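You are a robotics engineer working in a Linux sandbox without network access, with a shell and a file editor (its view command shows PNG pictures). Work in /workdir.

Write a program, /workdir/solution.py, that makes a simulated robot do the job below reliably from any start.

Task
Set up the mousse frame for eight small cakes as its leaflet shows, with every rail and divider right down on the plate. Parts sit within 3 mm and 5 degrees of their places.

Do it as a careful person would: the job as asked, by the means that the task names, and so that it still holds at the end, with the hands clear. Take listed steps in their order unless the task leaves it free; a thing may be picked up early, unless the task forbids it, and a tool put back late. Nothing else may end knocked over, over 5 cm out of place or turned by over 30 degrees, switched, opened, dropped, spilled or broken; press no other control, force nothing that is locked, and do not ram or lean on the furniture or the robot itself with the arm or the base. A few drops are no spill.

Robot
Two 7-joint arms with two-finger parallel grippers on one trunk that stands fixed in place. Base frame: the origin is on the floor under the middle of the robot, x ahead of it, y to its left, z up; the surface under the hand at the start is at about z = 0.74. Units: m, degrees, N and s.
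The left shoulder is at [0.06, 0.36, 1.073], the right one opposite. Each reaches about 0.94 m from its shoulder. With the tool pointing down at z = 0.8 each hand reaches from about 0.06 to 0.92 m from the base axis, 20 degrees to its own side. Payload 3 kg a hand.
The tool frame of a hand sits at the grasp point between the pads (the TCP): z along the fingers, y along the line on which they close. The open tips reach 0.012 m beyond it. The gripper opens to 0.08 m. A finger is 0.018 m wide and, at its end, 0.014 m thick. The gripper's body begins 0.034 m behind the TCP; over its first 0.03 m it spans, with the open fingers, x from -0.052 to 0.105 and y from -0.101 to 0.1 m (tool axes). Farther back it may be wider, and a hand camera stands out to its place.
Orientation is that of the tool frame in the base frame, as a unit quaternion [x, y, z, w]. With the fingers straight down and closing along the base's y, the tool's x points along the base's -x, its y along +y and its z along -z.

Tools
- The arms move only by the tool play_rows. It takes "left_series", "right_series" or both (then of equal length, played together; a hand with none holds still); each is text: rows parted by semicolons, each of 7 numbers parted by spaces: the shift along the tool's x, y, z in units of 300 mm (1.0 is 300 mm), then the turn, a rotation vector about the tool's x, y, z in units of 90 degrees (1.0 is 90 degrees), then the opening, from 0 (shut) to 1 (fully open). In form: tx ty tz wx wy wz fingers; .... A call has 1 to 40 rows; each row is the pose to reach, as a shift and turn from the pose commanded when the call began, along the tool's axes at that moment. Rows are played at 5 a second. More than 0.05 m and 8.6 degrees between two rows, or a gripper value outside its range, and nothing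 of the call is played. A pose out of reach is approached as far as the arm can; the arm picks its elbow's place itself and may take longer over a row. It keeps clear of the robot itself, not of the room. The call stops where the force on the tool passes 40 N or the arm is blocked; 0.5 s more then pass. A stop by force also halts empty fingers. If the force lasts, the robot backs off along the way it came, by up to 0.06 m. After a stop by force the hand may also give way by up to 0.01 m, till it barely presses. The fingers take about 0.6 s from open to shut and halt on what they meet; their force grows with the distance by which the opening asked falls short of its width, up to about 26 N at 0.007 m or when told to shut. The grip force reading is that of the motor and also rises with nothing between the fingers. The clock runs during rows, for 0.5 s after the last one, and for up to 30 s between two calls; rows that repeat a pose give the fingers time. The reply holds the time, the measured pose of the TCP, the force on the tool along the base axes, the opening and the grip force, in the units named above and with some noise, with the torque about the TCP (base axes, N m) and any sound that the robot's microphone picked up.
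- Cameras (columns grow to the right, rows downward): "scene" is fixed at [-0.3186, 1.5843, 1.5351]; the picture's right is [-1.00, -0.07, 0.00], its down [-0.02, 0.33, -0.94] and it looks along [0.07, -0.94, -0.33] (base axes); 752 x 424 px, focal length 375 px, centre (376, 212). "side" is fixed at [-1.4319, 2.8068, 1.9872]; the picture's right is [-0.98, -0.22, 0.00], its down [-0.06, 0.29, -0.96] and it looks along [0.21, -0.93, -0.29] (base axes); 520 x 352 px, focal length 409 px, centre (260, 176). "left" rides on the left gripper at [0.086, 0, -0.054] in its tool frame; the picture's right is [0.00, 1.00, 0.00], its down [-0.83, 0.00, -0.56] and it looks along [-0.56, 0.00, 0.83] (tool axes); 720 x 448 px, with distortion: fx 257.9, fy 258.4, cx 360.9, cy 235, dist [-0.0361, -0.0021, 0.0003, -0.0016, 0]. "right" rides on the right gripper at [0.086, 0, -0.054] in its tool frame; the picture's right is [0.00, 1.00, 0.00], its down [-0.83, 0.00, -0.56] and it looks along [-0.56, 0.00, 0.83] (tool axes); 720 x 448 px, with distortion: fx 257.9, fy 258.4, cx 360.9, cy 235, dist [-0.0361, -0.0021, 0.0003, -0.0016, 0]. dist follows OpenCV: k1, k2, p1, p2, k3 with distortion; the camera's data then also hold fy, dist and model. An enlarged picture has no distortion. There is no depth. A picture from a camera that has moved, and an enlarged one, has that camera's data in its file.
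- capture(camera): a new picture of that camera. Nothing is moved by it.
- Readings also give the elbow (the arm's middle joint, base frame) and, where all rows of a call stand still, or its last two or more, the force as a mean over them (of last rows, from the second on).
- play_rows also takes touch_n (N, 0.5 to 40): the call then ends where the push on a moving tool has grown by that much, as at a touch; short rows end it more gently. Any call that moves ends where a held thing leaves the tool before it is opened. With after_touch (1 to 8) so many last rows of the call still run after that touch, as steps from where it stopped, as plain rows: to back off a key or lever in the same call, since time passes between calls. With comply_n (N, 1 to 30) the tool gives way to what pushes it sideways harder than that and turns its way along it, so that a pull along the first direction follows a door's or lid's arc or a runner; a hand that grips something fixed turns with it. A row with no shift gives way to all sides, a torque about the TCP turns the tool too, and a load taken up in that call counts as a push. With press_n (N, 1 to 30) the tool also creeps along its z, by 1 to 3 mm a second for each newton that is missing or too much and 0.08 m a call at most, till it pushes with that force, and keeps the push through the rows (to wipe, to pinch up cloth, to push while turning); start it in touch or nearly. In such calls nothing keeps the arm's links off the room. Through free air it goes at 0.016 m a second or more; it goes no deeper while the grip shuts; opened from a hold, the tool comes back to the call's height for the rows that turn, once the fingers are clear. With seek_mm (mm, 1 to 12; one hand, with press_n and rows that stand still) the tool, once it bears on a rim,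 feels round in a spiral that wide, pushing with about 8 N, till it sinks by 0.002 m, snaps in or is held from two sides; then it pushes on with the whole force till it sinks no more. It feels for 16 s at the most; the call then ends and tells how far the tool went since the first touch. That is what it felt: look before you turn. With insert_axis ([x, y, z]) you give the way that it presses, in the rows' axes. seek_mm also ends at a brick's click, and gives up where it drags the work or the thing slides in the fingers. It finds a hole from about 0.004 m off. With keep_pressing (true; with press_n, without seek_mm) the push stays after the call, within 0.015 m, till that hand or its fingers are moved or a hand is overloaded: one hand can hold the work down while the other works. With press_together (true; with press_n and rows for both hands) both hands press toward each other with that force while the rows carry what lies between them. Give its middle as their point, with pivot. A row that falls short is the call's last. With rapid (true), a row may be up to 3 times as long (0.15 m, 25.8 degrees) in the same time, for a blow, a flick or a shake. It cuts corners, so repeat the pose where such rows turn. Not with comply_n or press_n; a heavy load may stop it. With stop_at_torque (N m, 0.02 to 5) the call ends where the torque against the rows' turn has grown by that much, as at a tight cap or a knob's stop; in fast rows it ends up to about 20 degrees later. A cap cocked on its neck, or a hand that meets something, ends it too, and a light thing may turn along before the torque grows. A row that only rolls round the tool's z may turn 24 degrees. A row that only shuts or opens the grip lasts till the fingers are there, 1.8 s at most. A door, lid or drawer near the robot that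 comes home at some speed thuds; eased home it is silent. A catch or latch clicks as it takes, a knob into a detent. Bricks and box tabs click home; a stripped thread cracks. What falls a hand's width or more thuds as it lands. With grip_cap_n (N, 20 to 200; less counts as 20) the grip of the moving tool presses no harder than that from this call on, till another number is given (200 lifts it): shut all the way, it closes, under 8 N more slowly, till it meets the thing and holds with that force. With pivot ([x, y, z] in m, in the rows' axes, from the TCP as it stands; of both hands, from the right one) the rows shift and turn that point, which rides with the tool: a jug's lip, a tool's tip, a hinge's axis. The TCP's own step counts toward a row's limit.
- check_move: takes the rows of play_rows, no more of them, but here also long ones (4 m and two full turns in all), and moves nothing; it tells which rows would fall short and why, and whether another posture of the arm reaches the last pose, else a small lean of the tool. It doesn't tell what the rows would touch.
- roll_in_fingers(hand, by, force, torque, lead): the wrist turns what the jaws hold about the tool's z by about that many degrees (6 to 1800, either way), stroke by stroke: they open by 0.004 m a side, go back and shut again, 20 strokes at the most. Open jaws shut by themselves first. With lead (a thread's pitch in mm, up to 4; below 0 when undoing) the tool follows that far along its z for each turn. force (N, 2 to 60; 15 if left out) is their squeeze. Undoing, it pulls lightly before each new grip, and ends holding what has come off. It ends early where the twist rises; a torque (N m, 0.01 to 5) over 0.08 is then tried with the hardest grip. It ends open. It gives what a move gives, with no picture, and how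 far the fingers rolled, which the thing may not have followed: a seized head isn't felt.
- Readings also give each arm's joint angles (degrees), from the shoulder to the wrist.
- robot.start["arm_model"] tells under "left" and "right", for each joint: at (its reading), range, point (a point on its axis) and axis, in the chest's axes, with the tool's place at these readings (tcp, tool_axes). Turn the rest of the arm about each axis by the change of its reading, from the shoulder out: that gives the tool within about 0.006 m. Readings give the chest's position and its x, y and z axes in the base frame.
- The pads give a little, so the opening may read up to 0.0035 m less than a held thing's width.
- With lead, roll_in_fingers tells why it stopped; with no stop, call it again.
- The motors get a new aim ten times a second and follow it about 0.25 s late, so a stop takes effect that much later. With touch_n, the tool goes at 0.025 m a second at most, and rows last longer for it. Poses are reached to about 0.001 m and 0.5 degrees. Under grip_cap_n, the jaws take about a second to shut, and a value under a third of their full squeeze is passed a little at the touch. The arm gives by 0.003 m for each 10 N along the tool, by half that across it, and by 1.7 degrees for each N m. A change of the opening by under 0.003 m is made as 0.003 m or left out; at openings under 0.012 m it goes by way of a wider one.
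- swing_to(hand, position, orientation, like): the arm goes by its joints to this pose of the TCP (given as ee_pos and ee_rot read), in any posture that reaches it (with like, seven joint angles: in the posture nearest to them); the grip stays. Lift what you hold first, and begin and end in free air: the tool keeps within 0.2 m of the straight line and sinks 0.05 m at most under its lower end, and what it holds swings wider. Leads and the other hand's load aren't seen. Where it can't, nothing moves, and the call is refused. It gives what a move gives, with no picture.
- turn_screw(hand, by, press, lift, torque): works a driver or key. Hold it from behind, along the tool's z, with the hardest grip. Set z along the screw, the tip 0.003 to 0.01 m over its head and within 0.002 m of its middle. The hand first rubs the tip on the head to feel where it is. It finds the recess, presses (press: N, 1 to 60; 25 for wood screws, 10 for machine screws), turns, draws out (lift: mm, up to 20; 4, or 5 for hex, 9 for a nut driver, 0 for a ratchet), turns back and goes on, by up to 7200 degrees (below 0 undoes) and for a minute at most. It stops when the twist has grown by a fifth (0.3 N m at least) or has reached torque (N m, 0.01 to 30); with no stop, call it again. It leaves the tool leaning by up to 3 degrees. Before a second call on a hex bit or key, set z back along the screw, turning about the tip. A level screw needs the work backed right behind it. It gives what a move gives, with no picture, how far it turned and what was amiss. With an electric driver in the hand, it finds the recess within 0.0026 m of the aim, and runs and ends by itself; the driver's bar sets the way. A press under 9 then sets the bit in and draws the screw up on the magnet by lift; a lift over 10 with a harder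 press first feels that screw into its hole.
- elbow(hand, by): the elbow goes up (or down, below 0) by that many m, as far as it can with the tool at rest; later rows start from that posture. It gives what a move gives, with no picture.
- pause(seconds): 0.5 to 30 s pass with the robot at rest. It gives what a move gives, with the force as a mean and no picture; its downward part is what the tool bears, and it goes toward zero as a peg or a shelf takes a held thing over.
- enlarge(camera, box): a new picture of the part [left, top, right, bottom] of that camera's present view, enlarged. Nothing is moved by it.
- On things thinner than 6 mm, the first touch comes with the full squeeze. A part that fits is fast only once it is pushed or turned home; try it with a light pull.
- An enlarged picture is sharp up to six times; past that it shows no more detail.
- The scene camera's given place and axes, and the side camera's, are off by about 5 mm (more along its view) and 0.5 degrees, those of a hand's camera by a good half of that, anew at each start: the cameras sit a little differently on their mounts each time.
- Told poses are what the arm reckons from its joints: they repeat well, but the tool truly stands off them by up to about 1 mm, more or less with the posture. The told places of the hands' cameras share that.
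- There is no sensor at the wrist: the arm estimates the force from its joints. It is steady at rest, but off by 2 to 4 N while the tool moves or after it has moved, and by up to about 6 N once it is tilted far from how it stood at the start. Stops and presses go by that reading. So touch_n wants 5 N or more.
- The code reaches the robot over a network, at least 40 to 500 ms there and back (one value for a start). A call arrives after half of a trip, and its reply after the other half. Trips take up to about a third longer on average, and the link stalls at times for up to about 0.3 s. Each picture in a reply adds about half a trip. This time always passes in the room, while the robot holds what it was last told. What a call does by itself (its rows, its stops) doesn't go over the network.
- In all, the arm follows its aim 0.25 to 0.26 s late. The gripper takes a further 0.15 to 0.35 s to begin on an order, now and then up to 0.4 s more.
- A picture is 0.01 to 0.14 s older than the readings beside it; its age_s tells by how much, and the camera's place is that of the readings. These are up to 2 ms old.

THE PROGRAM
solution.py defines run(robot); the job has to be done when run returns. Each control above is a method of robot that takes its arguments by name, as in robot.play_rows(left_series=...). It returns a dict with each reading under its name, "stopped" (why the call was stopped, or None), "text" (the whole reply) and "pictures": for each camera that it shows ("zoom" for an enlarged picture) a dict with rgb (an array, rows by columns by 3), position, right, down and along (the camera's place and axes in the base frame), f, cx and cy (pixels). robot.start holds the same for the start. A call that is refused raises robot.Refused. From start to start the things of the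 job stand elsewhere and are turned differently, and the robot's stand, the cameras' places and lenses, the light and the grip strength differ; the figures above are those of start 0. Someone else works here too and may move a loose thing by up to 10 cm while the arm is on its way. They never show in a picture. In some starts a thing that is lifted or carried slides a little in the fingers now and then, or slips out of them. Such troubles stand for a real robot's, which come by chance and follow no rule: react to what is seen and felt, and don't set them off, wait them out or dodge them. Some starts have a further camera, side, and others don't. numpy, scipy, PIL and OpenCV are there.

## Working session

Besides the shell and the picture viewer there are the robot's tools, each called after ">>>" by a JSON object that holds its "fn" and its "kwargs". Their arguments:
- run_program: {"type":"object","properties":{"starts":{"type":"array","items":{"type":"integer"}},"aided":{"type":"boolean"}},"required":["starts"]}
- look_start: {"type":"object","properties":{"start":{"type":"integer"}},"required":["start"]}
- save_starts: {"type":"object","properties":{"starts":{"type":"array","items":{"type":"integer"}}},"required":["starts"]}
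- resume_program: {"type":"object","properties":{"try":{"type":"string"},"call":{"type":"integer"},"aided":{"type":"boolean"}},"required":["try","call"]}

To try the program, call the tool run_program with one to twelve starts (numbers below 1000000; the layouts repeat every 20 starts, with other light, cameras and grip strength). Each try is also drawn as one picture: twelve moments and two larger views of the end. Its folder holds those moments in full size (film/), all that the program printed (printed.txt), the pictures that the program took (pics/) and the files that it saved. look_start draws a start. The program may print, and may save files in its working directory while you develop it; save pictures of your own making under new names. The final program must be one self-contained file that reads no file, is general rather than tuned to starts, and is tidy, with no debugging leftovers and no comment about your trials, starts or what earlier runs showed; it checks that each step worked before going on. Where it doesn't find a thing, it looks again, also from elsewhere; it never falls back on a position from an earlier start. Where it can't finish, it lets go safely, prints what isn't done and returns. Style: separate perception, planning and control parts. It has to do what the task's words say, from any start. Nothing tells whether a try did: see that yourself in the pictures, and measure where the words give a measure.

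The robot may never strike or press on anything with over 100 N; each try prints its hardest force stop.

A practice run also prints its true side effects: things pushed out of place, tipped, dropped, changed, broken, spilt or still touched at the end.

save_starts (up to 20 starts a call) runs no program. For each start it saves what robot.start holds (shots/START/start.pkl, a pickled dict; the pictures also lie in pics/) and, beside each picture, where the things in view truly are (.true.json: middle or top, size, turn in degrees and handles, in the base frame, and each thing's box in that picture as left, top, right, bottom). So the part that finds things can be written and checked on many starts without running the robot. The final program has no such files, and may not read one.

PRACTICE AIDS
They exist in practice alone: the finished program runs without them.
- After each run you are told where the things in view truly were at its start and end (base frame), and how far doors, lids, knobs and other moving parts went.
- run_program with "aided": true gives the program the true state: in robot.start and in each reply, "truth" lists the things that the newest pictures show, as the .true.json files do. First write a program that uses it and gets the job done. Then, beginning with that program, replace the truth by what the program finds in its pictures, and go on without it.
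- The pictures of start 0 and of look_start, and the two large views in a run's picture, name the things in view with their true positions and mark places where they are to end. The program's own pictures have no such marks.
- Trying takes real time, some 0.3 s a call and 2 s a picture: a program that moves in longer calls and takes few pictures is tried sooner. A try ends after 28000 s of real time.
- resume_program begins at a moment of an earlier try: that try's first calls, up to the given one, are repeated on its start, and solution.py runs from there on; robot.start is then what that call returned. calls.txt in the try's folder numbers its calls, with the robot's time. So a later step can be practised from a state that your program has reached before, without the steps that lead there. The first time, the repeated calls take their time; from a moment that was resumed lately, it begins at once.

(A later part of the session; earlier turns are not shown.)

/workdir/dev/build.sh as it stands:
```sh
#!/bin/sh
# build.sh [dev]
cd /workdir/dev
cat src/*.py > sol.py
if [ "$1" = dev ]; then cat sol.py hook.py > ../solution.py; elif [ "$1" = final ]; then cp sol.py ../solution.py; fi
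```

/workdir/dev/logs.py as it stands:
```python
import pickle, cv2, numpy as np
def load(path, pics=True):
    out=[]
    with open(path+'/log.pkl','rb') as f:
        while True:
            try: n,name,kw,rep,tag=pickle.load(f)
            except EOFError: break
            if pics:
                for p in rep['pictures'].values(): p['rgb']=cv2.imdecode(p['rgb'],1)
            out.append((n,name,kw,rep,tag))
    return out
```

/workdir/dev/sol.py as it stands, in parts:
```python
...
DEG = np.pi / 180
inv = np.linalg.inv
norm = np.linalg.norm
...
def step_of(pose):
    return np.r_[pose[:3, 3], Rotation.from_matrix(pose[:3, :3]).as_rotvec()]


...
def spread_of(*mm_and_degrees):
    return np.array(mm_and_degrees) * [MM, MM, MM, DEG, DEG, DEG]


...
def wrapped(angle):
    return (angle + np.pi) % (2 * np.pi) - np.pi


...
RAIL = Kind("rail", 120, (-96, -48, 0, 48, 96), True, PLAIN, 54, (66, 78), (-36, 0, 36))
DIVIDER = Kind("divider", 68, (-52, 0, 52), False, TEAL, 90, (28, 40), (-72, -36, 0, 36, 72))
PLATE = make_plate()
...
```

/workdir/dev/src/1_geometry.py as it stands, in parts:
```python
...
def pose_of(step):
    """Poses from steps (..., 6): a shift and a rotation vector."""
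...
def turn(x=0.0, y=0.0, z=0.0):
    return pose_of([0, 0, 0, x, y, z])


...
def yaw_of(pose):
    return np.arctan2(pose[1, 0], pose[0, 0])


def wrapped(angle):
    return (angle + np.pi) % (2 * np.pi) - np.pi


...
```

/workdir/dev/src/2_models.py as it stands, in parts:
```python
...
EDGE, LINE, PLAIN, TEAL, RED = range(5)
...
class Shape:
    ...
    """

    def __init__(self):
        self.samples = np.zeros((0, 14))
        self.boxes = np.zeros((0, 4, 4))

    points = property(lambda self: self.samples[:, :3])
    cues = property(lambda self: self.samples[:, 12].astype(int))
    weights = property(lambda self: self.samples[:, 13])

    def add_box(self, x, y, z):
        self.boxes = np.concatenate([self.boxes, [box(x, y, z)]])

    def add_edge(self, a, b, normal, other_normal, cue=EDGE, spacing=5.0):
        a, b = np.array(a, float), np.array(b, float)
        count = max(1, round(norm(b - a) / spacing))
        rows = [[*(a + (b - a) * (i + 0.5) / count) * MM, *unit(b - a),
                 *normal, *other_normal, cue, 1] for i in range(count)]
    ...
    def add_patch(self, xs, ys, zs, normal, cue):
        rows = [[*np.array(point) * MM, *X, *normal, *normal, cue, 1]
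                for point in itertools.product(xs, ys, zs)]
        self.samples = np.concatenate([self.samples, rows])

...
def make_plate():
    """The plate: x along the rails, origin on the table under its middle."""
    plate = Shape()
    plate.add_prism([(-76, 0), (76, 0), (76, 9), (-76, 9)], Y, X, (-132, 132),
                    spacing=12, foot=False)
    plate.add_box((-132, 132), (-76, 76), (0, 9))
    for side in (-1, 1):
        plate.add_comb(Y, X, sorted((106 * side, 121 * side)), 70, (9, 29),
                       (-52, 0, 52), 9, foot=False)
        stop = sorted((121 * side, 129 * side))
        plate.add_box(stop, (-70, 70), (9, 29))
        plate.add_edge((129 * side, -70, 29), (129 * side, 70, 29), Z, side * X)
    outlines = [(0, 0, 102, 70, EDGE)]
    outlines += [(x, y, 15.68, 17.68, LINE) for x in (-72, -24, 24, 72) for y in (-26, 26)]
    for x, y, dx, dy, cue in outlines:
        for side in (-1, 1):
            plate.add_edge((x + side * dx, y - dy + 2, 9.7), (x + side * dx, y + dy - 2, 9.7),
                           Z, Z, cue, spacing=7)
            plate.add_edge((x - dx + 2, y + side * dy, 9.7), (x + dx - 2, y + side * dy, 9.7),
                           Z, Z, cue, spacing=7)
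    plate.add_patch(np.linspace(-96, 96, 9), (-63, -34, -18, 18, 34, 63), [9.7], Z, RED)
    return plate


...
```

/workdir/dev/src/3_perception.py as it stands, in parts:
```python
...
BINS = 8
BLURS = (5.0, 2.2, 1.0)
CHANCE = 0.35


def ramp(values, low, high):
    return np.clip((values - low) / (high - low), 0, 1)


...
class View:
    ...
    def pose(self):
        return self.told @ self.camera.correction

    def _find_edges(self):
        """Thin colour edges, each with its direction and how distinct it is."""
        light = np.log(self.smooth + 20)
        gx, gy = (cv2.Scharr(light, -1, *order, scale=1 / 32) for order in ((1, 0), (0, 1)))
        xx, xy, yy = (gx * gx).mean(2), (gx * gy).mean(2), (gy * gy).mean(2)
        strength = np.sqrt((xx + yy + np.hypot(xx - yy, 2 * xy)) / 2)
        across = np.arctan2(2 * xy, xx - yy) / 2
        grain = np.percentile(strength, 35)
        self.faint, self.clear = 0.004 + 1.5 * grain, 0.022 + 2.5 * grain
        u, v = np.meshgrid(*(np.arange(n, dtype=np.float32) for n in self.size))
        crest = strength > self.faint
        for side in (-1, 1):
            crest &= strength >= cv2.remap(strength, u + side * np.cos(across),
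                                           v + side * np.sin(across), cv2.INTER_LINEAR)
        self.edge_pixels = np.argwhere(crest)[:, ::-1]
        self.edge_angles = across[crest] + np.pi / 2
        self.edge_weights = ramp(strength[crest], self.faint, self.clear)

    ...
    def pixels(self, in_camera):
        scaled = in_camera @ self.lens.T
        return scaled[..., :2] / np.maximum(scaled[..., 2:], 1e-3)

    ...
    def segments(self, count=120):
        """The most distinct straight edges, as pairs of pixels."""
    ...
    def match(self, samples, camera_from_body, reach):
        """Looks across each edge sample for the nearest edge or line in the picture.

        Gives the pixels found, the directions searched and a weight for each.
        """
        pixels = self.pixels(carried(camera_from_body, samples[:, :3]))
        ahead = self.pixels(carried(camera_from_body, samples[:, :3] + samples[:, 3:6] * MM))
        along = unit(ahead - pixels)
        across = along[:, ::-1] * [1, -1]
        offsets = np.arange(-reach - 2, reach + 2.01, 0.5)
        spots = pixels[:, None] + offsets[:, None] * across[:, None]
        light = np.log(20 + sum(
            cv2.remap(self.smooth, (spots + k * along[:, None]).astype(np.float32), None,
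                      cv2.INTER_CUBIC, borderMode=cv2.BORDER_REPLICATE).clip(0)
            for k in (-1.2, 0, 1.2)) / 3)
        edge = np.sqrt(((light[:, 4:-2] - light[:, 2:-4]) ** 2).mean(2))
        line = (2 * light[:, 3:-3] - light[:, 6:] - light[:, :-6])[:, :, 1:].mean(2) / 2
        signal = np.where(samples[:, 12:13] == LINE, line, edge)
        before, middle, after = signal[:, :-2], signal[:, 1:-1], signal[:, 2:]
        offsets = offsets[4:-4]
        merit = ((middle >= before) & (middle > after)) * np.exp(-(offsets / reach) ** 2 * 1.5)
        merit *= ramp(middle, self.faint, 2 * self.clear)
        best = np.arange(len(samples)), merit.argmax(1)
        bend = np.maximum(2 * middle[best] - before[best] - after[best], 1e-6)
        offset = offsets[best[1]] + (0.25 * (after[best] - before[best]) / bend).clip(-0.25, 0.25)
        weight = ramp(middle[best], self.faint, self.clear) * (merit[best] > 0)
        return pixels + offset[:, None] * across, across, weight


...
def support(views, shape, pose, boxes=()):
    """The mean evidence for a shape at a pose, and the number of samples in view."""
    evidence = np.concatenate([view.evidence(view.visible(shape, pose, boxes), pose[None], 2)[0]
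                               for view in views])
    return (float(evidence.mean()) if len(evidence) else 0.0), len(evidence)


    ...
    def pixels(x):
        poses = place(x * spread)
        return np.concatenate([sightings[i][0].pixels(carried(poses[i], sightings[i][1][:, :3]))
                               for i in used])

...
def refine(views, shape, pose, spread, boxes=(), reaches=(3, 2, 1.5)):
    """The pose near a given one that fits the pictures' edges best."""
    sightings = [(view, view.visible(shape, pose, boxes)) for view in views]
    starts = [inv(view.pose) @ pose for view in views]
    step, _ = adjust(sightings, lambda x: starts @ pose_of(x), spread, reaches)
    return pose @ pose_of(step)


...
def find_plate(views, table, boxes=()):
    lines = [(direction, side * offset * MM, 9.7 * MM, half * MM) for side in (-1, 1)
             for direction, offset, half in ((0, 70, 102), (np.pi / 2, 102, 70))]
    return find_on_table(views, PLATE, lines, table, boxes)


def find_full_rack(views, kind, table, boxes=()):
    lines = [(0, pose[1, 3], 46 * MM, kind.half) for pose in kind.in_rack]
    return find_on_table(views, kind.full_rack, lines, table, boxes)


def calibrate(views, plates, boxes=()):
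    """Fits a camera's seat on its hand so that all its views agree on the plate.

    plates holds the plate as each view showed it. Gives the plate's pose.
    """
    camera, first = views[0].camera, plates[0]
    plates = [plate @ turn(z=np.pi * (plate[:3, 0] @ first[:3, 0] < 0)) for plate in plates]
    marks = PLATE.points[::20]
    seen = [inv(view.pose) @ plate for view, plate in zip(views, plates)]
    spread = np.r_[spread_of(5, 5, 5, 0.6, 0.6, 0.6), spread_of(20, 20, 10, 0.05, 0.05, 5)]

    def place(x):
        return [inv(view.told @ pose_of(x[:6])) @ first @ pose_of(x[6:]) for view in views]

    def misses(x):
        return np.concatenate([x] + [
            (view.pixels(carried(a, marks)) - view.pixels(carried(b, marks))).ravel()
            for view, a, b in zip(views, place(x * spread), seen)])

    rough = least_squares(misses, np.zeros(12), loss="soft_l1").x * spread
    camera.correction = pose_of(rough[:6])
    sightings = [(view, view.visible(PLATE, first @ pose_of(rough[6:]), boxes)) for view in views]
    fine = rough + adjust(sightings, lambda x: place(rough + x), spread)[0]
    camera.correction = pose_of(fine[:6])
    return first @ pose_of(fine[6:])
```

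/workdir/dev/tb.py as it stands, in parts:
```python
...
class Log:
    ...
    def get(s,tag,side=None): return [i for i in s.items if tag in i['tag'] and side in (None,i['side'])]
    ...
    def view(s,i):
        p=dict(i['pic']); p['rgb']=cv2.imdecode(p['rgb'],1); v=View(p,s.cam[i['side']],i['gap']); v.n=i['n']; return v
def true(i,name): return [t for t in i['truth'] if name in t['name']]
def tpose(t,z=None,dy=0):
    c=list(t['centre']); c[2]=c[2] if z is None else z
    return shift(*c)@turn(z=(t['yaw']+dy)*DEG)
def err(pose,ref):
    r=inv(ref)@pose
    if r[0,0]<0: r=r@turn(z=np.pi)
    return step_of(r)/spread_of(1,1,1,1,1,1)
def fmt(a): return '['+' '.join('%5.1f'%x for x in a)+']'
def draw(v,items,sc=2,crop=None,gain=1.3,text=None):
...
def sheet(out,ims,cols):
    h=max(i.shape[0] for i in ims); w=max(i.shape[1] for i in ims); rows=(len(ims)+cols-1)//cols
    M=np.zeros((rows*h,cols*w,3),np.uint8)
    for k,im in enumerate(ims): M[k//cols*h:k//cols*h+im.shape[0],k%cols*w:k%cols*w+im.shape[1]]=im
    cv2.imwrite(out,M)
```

View /workdir/dev/a.png

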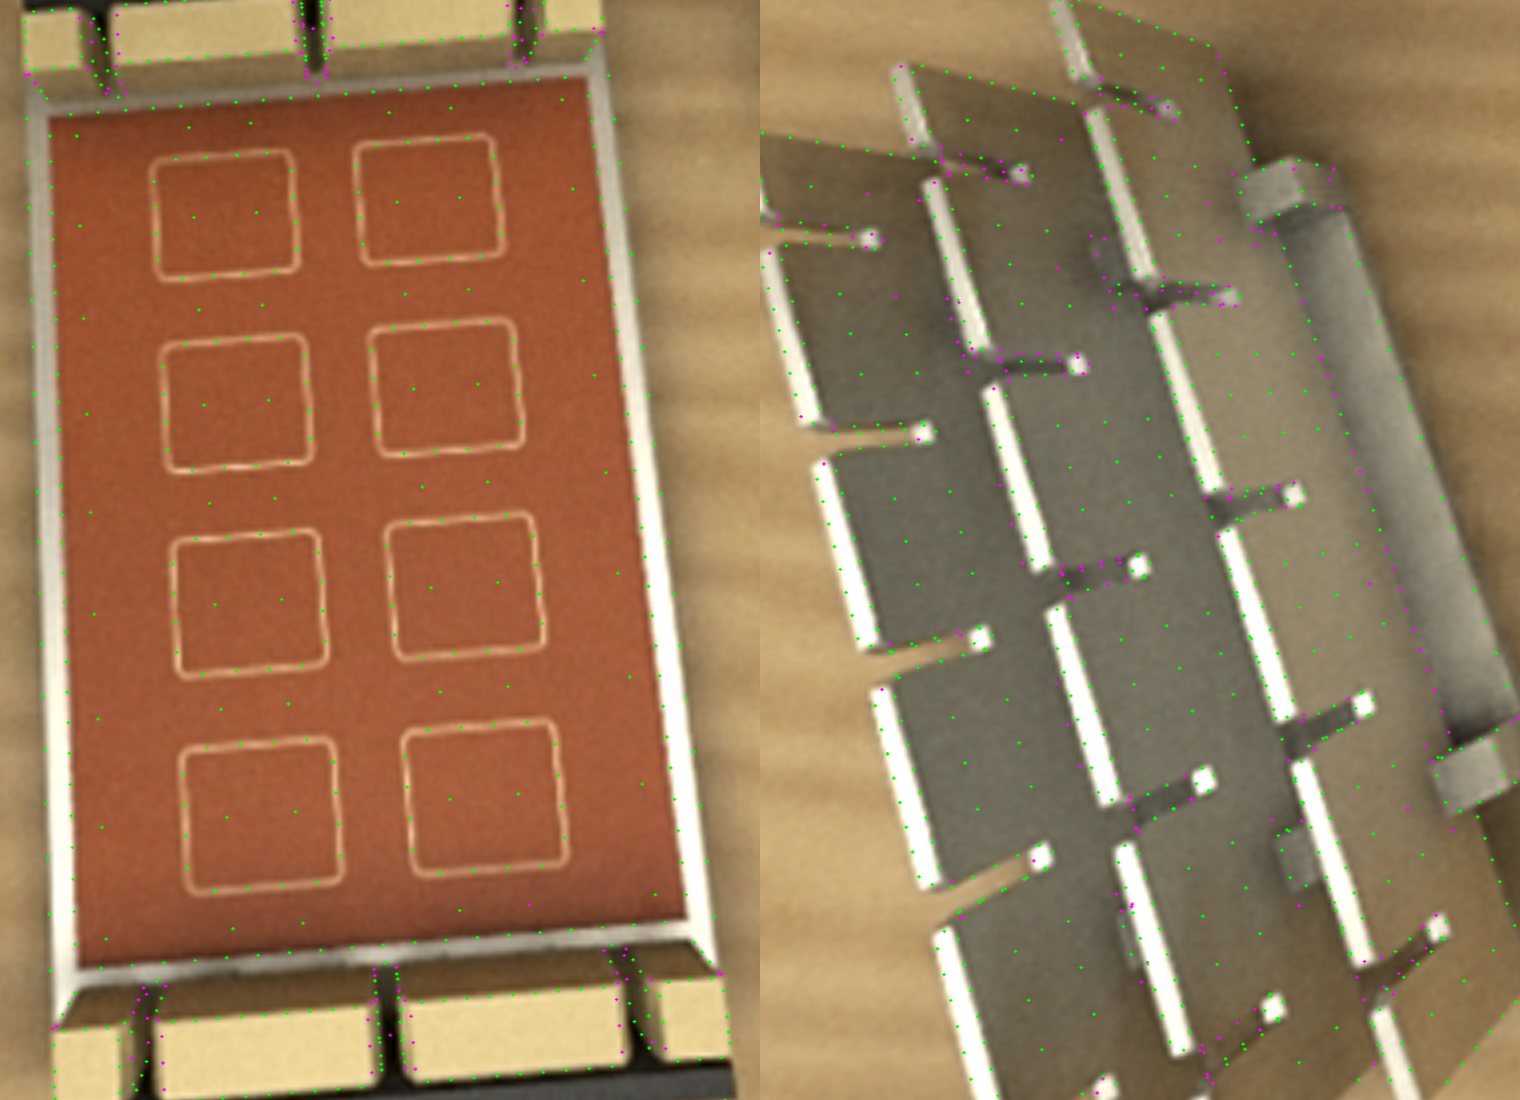

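```bash
cd /workdir/dev; cat > t2.py <<'E'
from tb import *
G=Log('007_start12'); its=G.get('calib','left'); vs=[G.view(i) for i in its]; ref=tpose(true(its[0],'plate')[0],0.74)
ps=[find_plate([w],0.74) for w in vs]
for p,w in zip(ps,vs): print(fmt(err(p,ref)),support([w],PLATE,p))
ims=[draw(w,[(PLATE,p,())],1) for p,w in zip(ps,vs)]
G=Log('007_start18'); it=G.get('survey','left')[0]; v=G.view(it)
R=find_full_rack([v],RAIL,0.739); ims.append(draw(v,[(RAIL.full_rack,R,())],1))
im=draw(v,[],1)[::-1,::-1].copy()
for a,b in v.segments(): cv2.line(im,tuple(a.astype(int)),tuple(b.astype(int)),(0,255,0),1)
ims.append(im[::-1,::-1])
sheet('a.png',ims,2)
E
python t2.py
```

```text
[  1.3   2.5   0.3   0.0  -0.0  -0.4] (0.800900936126709, 666)
[  2.6   1.1  -0.8   0.0  -0.1  -0.3] (0.8145882487297058, 650)
[ -1.8   2.7  -1.1   0.0   0.0  -0.5] (0.7595534324645996, 634)
[ -1.3   2.2  -0.5   0.1  -0.0  -0.3] (0.8163084387779236, 624)
```

View /workdir/dev/a.png

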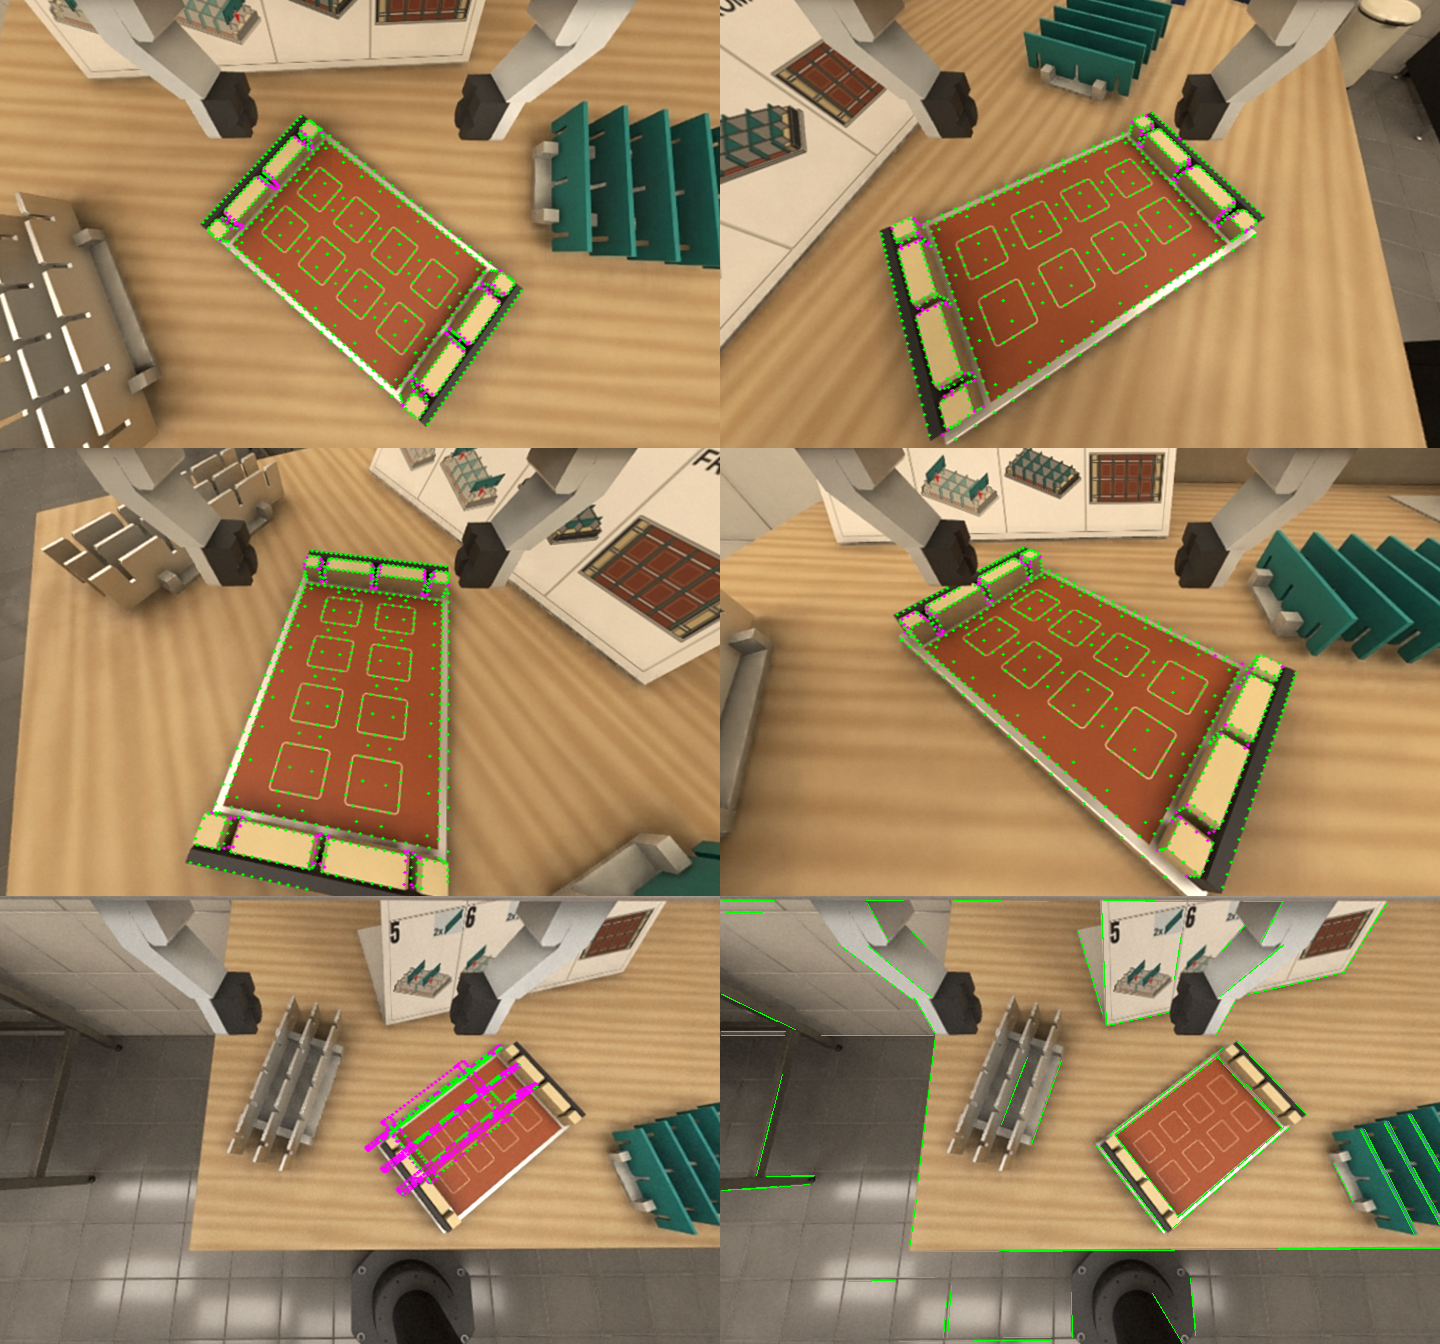

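```bash
cd /workdir/dev; cat > ed.py <<'E'
"""edit helper: rep(file, old, new); fn(file, name, new_text) replaces a def/class block"""
import re
def rep(f,a,b,n=1):
    f='/workdir/dev/src/'+f; s=open(f).read(); assert s.count(a)>=1,('missing',a); assert n==0 or s.count(a)==n,('count',s.count(a),a)
    open(f,'w').write(s.replace(a,b))
def fn(f,name,new):
    f='/workdir/dev/src/'+f; L=open(f).read().split('\n')
    I=[i for i,l in enumerate(L) if re.match(r'\s*(def|class) %s\b'%name,l)]; assert len(I)==1,(name,I)
    i=I[0]; ind=len(L[i])-len(L[i].lstrip()); j=i+1
    while j<len(L) and (not L[j].strip() or len(L[j])-len(L[j].lstrip())>ind): j+=1
    while not L[j-1].strip(): j-=1
    if not new.strip():
        while j<len(L) and not L[j].strip(): j+=1
        L[i:j]=[]
    else: L[i:j]=new.strip('\n').split('\n')
    open(f,'w').write('\n'.join(L))
E
python - <<'E'
from ed import *
f='3_perception.py'
fn(f,'segments','''
    def segments(self, count=250):
        """The longest straight edges, bridged over notches, as pairs of pixels."""
        found = [np.zeros((0, 4))]
        for angle in np.arange(BINS) * np.pi / BINS:
            alike_in_angle = np.abs(wrapped(2 * (self.edge_angles - angle))) < 40 * DEG
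            u, v = self.edge_pixels[alike_in_angle & (self.edge_weights > 0.45)].T
            mask = np.zeros(self.size[::-1], np.uint8)
            mask[v, u] = 255
            lines = cv2.HoughLinesP(mask, 1, 0.5 * DEG, 18, minLineLength=28, maxLineGap=16)
            if lines is not None:
                found.append(lines[:, 0])
        ends = np.concatenate(found).reshape(-1, 2, 2)
        return ends[np.argsort(-norm(ends[:, 1] - ends[:, 0], axis=1))[:count]]
''')
rep(f,'''    seen = [inv(view.pose) @ plate for view, plate in zip(views, plates)]
''','''    seen = [inv(view.pose) @ refine([view], PLATE, plate, spread_of(3, 3, 3, 1, 1, 1), boxes)
            for view, plate in zip(views, plates)]
''')
rep(f,', loss="soft_l1")',', method="lm", diff_step=1e-4)')
rep(f,"weight = ramp(middle[best], self.faint, self.clear) * (merit[best] > 0)","weight = ramp(middle[best], self.faint, self.clear) * (merit[best] > 0) * samples[:, 13]")
rep('2_models.py','''    plate.add_patch(np.lin''','''    plate.samples[plate.cues == LINE, 13] = 5
    plate.add_patch(np.lin''')
rep('2_models.py','''    weights = property(lambda self: self.samples[:, 13])
''','')
E
./build.sh; sed -i 's/support(\[v\],\([A-Za-z._]*\),\([PR]\))/"%.2f %d"%support([v],\1,\2)/' t1.py; python t1.py
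```

```text
764 436 266 1624 1786
1 survey [ -0.0  -3.6  -0.1   0.0   0.0  -0.5] 0.72 657 0.04 0.22
   cal [  2.1  -3.5  -0.9  -3.4   1.1   1.7] [ -0.8  -0.6  -0.2   0.0  -0.0  -0.7] ['0.74', '0.79', '0.80', '0.75'] 1.1
    long drying [  0.9  -0.1  -0.5  -0.0   0.0  -0.2] 0.53 813 0.3
    short drying [ -3.6  -1.6  -1.7  -0.0  -0.0   0.1] 0.67 894 0.2
2 survey [ -3.4  -5.8   1.1  -0.0   0.0   0.1] 0.71 646 0.03 0.21
   cal [  3.2   4.1   1.2  -2.2  -2.9   7.3] [  0.7  -0.5   0.1  -0.0   0.0  -0.8] ['0.71', '0.76', '0.71', '0.74'] 1.1
    long drying [  2.3  -0.0   0.5   0.0  -0.0  -0.9] 0.46 943 0.3
    short drying [ -5.8  -3.4  -0.8  -0.0  -0.0  -0.4] 0.66 664 0.2
12 survey [ -1.3   4.7  -2.7   0.0  -0.0  -0.4] 0.79 644 0.03 0.20
   cal [ -4.2  -1.1   4.0  -2.5  10.2 -38.4] [ -0.2   0.6  -4.1   0.0   0.1   3.6] ['0.78', '0.80', '0.70', '0.66'] 1.0
    long drying [ -8.5   5.1  -2.8   0.0  -0.0   3.2] 0.56 903 0.3
    short drying None 0.66 757 0.2
13 survey [ -2.3  -0.3  -1.0   0.0   0.0  -0.5] 0.70 647 0.03 0.20
   cal [ -2.3  -0.4   0.6  -3.0   1.1  -3.9] [  0.8   0.1  -0.3   0.0   0.1  -0.2] ['0.72', '0.73', '0.70', '0.75'] 1.1
    long drying [ -0.1   0.7  -0.3   0.0  -0.0   0.2] 0.52 959 0.3
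    short drying [  1.9  -3.4  -2.9  -0.0   0.0   0.5] 0.63 243 0.2
15 survey [ -1.7   0.6   2.2  -0.0   0.0  -0.7] 0.74 647 0.03 0.19
   cal [ -1.1  -0.4   3.1   4.8   4.0   0.1] [  0.3   0.0  -0.6  -0.0   0.0  -0.5] ['0.77', '0.82', '0.79', '0.76'] 1.1
    long drying [ -1.0  -0.1  -0.5   0.0   0.0   0.2] 0.52 949 0.3
    short drying [ -0.9  -3.3  -2.8  -0.0   0.0   0.6] 0.72 444 0.1
16 survey [ -3.5  -0.1  -2.8  -0.0   0.0  -0.3] 0.76 636 0.03 0.19
   cal [  1.4   2.6  -0.7   1.5   2.4  -0.9] [  0.0   1.0  -0.9   0.0   0.0  -0.1] ['0.78', '0.79', '0.76', '0.79'] 1.0
    long drying [  0.3   0.2  -0.9  -0.0   0.0  -0.1] 0.48 906 0.3
    short drying [ -0.1  -3.0  -3.3  -0.0  -0.0  -0.2] 0.73 238 0.1
17 survey [ -1.7   0.9  -1.4  -0.0  -0.0   0.6] 0.70 625 0.03 0.22
   cal [  0.5  -0.4  -0.3  -1.3  -2.3   2.8] [ -0.8   1.3   0.5  -0.0  -0.0   0.3] ['0.73', '0.77', '0.76', '0.71'] 1.1
    long drying [  1.1  -0.2   0.9   0.0  -0.0   0.3] 0.52 913 0.3
    short drying [  2.7  -5.2  -3.2  -0.0  -0.0  -0.4] 0.69 456 0.2
18 survey [ -0.1  -0.1  -5.4  -0.0   0.0   0.5] 0.77 647 0.03 0.19
   cal [  0.3  -0.7  -3.8  -2.0  -4.5   6.5] [ -0.8   0.5  -0.9  -0.0   0.1  -0.3] ['0.79', '0.75', '0.82', '0.81'] 1.1
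    long drying [  2.5  -1.9  -0.4  -0.0  -0.0  -0.5] 0.50 935 0.3
    short drying [ -7.6  -3.3  -1.5  -0.0  -0.0  -0.9] 0.72 440 0.1
```

```bash
cd /workdir/dev; cat > t2.py <<'E'
from tb import *
for s in (12,1,2):
  G=Log('007_start%d'%s); its=G.get('survey','left')+G.get('calib','left'); vs=[G.view(i) for i in its]; ref=tpose(true(its[0],'plate')[0],0.74)
  ps=[find_plate([w],0.74) for w in vs]
  for p,w,i in zip(ps,vs,its):
    q=refine([w],PLATE,p,spread_of(3,3,3,1,1,1)); print(fmt(err(p,ref)),fmt(err(q,ref)),'%.2f %.2f'%(support([w],PLATE,p)[0],support([w],PLATE,q)[0]),i['pic']['age_s'],w.told[:3,3])
  for sub in (vs[1:],vs):
    G.cam['left'].correction=np.eye(4)
    P=calibrate(sub,ps[-len(sub):]); print('   cal',fmt(step_of(G.cam['left'].correction)/spread_of(1,1,1,.1,.1,.1)),fmt(err(P,ref)))
E
python t2.py
```

```text
[ -1.3   4.7  -2.7   0.0  -0.0  -0.4] [ -1.3   4.9  -2.4   0.6  -0.2  -0.4] 0.79 0.80 0.132 [0.4999 0.2002 1.1195]
[  1.2   2.5   0.5   0.0  -0.0  -0.4] [  1.2   2.5   0.5   0.1  -0.3  -0.4] 0.81 0.80 0.126 [0.5841 0.0585 1.0033]
[  2.5   1.1  -0.6   0.0  -0.1  -0.3] [  2.5   1.2  -0.5   0.1  -0.4  -0.2] 0.82 0.82 0.128 [0.5525 0.1433 0.9441]
[ -1.8   2.6  -1.0   0.0   0.0  -0.5] [ -1.8   2.6  -1.0   0.4   0.1  -0.5] 0.76 0.76 0.117 [ 0.5392 -0.0201  0.9435]
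[ -1.4   2.3  -0.4   0.1  -0.1  -0.3] [ -1.4   2.4  -0.4   0.5  -0.1  -0.3] 0.82 0.83 0.12 [0.4531 0.0586 0.9045]
   cal [ -4.2  -1.1   4.0  -2.5  10.2 -38.4] [ -0.2   0.6  -4.1   0.0   0.1   3.6]
   cal [  0.5  -0.6   3.5  -1.8  -4.0 -14.0] [ -0.1   0.4  -3.4   0.0   0.1   0.9]
[ -0.0  -3.6  -0.1   0.0   0.0  -0.5] [ -0.1  -3.7  -0.3   0.2   0.3  -0.6] 0.72 0.73 0.023 [0.4993 0.1997 1.1195]
[  0.8  -3.5  -0.8  -0.0   0.0  -0.5] [  0.8  -3.5  -0.8  -0.0   0.2  -0.5] 0.75 0.75 0.051 [0.4349 0.0815 1.0033]
[ -2.7  -3.6   0.1   0.0   0.0  -0.5] [ -2.7  -3.5   0.1   0.3   0.2  -0.6] 0.77 0.79 0.046 [0.4041 0.168  0.9445]
[  2.7  -0.2   0.3  -0.0   0.0  -0.6] [  2.7  -0.3   0.4  -0.4   0.1  -0.6] 0.80 0.80 0.046 [0.3893 0.0039 0.9436]
[  1.3  -3.3   0.1  -0.0   0.1  -0.7] [  1.1  -3.3   0.3  -0.0   0.3  -0.7] 0.74 0.74 0.032 [0.3041 0.0832 0.9036]
   cal [  2.1  -3.5  -0.9  -3.4   1.1   1.7] [ -0.8  -0.6  -0.2   0.0  -0.0  -0.7]
   cal [  1.8  -3.3  -1.1  -3.0   2.1  -0.9] [ -0.8  -0.6  -0.1   0.1  -0.0  -0.4]
[ -3.4  -5.8   1.1  -0.0   0.0   0.1] [ -3.4  -5.8   1.1  -0.0   0.2   0.1] 0.71 0.71 0.115 [0.5002 0.2001 1.1196]
[ -2.8  -5.3   0.3  -0.0   0.0   0.0] [ -2.8  -5.3   0.2  -0.2   0.3   0.0] 0.72 0.72 0.121 [0.4653 0.0761 1.0041]
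[ -4.5   1.2  -0.9   0.0   0.0  -0.0] [ -4.5   1.2  -0.9   0.2   0.2  -0.0] 0.75 0.76 0.13 [0.4345 0.1615 0.9436]
[  2.8  -5.4  -1.2  -0.0   0.0  -0.0] [  2.8  -5.5  -1.1  -0.5   0.1  -0.0] 0.70 0.72 0.111 [ 0.4196 -0.0017  0.9438]
[ -2.3  -4.4  -2.0  -0.0   0.1   0.0] [ -2.4  -4.5  -1.8  -0.2   0.3   0.1] 0.73 0.74 0.129 [0.3353 0.0774 0.9046]
   cal [  3.2   4.1   1.2  -2.2  -2.9   7.3] [  0.7  -0.5   0.1  -0.0   0.0  -0.8]
   cal [  1.5   3.8   1.3  -2.9   2.3  -0.4] [  0.7  -0.5   0.1  -0.0   0.0   0.1]
```

```bash
cd /workdir/dev; python - <<'E'
from ed import *
f='3_perception.py'
rep(f,'''        light = np.log(self.smooth + 20)
        gx, gy = (cv2.Scharr(light, -1, *order, scale=1 / 32) for order in ((1, 0), (0, 1)))
''','''        level = cv2.GaussianBlur(self.smooth.mean(2), (0, 0), 6)[..., None] + 20
        gx, gy = (cv2.Scharr(self.smooth, -1, *order, scale=1 / 32) / level
                  for order in ((1, 0), (0, 1)))
''')
rep(f,'''        light = np.log(20 + sum(
            cv2.remap(self.smooth, (spots + k * along[:, None]).astype(np.float32), None,
                      cv2.INTER_CUBIC, borderMode=cv2.BORDER_REPLICATE).clip(0)
            for k in (-1.2, 0, 1.2)) / 3)
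''','''        light = sum(cv2.remap(self.smooth, (spots + k * along[:, None]).astype(np.float32), None,
                              cv2.INTER_CUBIC, borderMode=cv2.BORDER_REPLICATE)
                    for k in (-1.2, 0, 1.2)) / 3
        light /= light.mean((1, 2), keepdims=True) + 20
''')
fn(f,'calibrate','''
def calibrate(views, plates):
    """Fits a camera's seat on its hand so that all its views agree on a level plate.

    plates holds the plate as each view showed it. Gives the plate's pose, and the
    worst disagreement in units of the arm's usual error.
    """
    camera, first = views[0].camera, levelled(plates[0])
    seen = [inv(view.pose) @ same_way(plate, first) for view, plate in zip(views, plates)]
    spread = np.r_[spread_of(3, 3, 3, 0.3, 0.3, 0.3), spread_of(30, 30, 10, 0.03, 0.03, 5)]

    def misses(x):
        correction, plate = pose_of((x * spread).reshape(2, 6))
        return np.concatenate([x] + [step_of(inv(first @ plate) @ view.told @ correction @ pose)
                                     / ARM_ERROR for view, pose in zip(views, seen)])

    x = least_squares(misses, np.zeros(12)).x
    camera.correction, plate = pose_of((x * spread).reshape(2, 6))
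    return levelled(first @ plate), np.abs(misses(x)[12:]).max()
''')
rep(f,"CHANCE = 0.35\n","CHANCE = 0.35\nARM_ERROR = spread_of(0.6, 0.6, 0.6, 0.1, 0.1, 0.1)\n")
rep('1_geometry.py','def wrapped(','''def levelled(pose):
    return pose_of([*pose[:3, 3], 0, 0, yaw_of(pose)])


def same_way(pose, other):
    """Of a pose and its twin turned end for end, the one that points as the other does."""
    return pose if pose[:3, 0] @ other[:3, 0] >= 0 else pose @ turn(z=np.pi)


def wrapped(''')
E
./build.sh
cat > t1.py <<'E'
from tb import *
cal={}
for s in (1,2,12,13,15,16,17,18):
  G=Log('007_start%d'%s)
  for side in ('left','right'):
    if side=='right' and s not in (1,2,17,18,12): continue
    its=G.get('survey',side)+G.get('calib',side); vs=[G.view(i) for i in its]; t=time.time(); it=its[0]; v=vs[0]
    ref=tpose(true(it,'plate')[0],0.74)
    B=[b for q in true(its[1],'rail') if q['tilt']<5 for b in tpose(q)@RAIL.shape.boxes]
    ps=[refine([w],PLATE,find_plate([w],0.74,B),spread_of(3,3,3,1,1,1),B) for w in vs]
    P,m=calibrate(vs,ps); print(s,side,fmt(step_of(G.cam[side].correction)/spread_of(1,1,1,.1,.1,.1)),fmt(err(P,ref)),'%.1f'%m,' '.join('%.2f'%support([w],PLATE,P,B)[0] for w in vs))
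    cal['007_start%d'%s,side]=G.cam[side].correction
    for kind,name in ((RAIL,'long drying'),(DIVIDER,'short drying'))[side=='right':]:
        t=time.time(); R=find_full_rack([v],kind,P[2,3])
        tt=true(it,name)
        print('       ',name,fmt(err(R,tpose(tt[0],0.74,90))) if tt else None,'%.2f %d'%support([v],kind.full_rack,R))
pickle.dump(cal,open('cal.pkl','wb'))
E
python t1.py
```

```text
1 left [  2.2  -2.7  -1.6  -2.7   1.0   0.4] [ -0.8  -0.7   0.5   0.0   0.0  -0.6] 1.1 0.73 0.77 0.81 0.81 0.77
        long drying [  0.6  -0.5   0.7   0.0   0.0  -0.1] 0.53 812
        short drying [ -2.4  -0.8   0.7  -0.0  -0.0   0.2] 0.70 894
1 right [  2.2   2.5  -0.7   3.1   0.1  -0.8] [  0.1  -1.1  -0.3   0.0   0.0  -0.3] 0.9 0.77 0.80 0.81 0.81 0.77
        short drying [ -0.8  -1.5   0.3  -0.0  -0.0   0.4] 0.64 974
2 left [  2.5   3.7   1.3  -3.1  -0.4   0.4] [  0.7  -0.6   0.2   0.0   0.0  -0.0] 2.2 0.72 0.77 0.79 0.76 0.77
        long drying [  0.8  -0.6   0.9   0.0   0.0  -0.2] 0.48 943
        short drying [ -0.2  -2.2   0.7  -0.0  -0.0   0.2] 0.71 663
2 right [ -3.1   1.0   0.8  -2.3   2.2   3.4] [  1.2  -0.5   2.1   0.0   0.0  -0.1] 1.5 0.77 0.79 0.81 0.81 0.80
        short drying [  0.1  -0.9   3.2  -0.0   0.0   0.1] 0.67 943
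12 left [ -0.7   0.4   1.4  -1.5  -2.0  -4.5] [ -0.4   0.8  -1.5   0.0   0.0  -0.1] 2.4 0.73 0.73 0.77 0.72 0.64
        long drying [ -1.2   1.1  -1.3   0.0  -0.0  -0.4] 0.55 903
        short drying None 0.70 747
12 right [ -0.6   1.0   3.2  -0.6  -2.4   0.1] [ -0.7   1.2   0.0   0.0   0.0  -0.0] 1.6 0.73 0.81 0.78 0.82 0.80
        short drying [ -1.2  -0.7   0.6  -0.0  -0.0   0.2] 0.59 972
13 left [ -1.1  -0.0   0.2  -2.5  -2.0  -1.3] [  0.8  -0.1   0.2   0.0   0.0  -0.5] 2.3 0.73 0.77 0.75 0.73 0.76
        long drying [ -0.0   0.0   0.1  -0.0  -0.0  -0.0] 0.53 945
        short drying [ -0.4  -2.6  -0.7  -0.0   0.0   0.3] 0.66 246
15 left [ -0.6  -0.0   2.1   4.4   2.9  -0.4] [  0.4   0.1   0.4   0.0   0.0  -0.5] 0.9 0.72 0.76 0.83 0.81 0.75
        long drying [ -0.7  -0.3   0.5   0.0   0.0   0.2] 0.52 953
        short drying [ -0.7  -2.4  -0.3  -0.0  -0.0   0.5] 0.73 445
16 left [  1.6   2.7  -0.9   1.8   2.1   0.0] [ -0.1   1.2  -1.0   0.0   0.0  -0.2] 1.7 0.76 0.81 0.80 0.78 0.81
        long drying [  0.2   0.3  -0.7   0.0  -0.0  -0.2] 0.48 906
        short drying [ -1.5  -2.0  -2.1  -0.0  -0.0  -0.3] 0.76 239
17 left [  0.9  -0.3  -0.0  -0.8  -3.0   2.4] [ -0.8   1.4   0.3   0.0   0.0   0.3] 1.5 0.70 0.77 0.80 0.78 0.72
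        long drying [  1.0  -0.4   0.6   0.0  -0.0   0.3] 0.52 913
        short drying [  2.0  -2.9  -0.8  -0.0  -0.0  -0.3] 0.72 449
17 right [  1.5   1.4   2.4  -1.8  -0.4   5.2] [ -0.7   0.2   1.0   0.0   0.0   0.2] 1.3 0.72 0.76 0.78 0.75 0.73
        short drying [  0.3  -0.0   2.0  -0.0  -0.0  -0.5] 0.68 925
18 left [ -1.0  -0.3  -3.4  -0.6  -0.4  -0.4] [ -0.7   0.7  -1.5   0.0   0.0   0.5] 1.6 0.78 0.82 0.76 0.81 0.80
        long drying [  0.2  -0.7  -0.7   0.0  -0.0   0.2] 0.51 937
        short drying [ -1.4  -2.4  -1.9  -0.0   0.0  -0.2] 0.76 438
18 right [ -2.2  -1.4  -2.7  -3.3  -0.3   2.2] [ -0.8  -0.3   0.5   0.0   0.0   0.4] 1.0 0.75 0.83 0.80 0.80 0.76
        short drying [ -0.6  -1.1   1.8  -0.0  -0.0  -0.2] 0.66 924
```

```bash
cd /workdir/dev; cat > t3.py <<'E'
from tb import *
cal=pickle.load(open('cal.pkl','rb'))
ims=[]
for run in ('007_start1','007_start2','007_start17','007_start18'):
  G=Log(run)
  for side in ('left','right'): G.cam[side].correction=cal[run,side]
  for it in G.get('hover')[:1]+G.get('hover')[-1:]:
    kind=RAIL if 'rail' in it['tag'] else DIVIDER
    v=G.view(it); t=min(true(it,kind.name),key=lambda t:norm(t['centre']-v.tool[:3,3]))
    ref=tpose(t)
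    im=draw(v,[(kind.shape,ref,())],2)[:,620:820]; ims.append(im)
sheet('a.png',ims,8)
E
python t3.py
```

```text
(no output)
```

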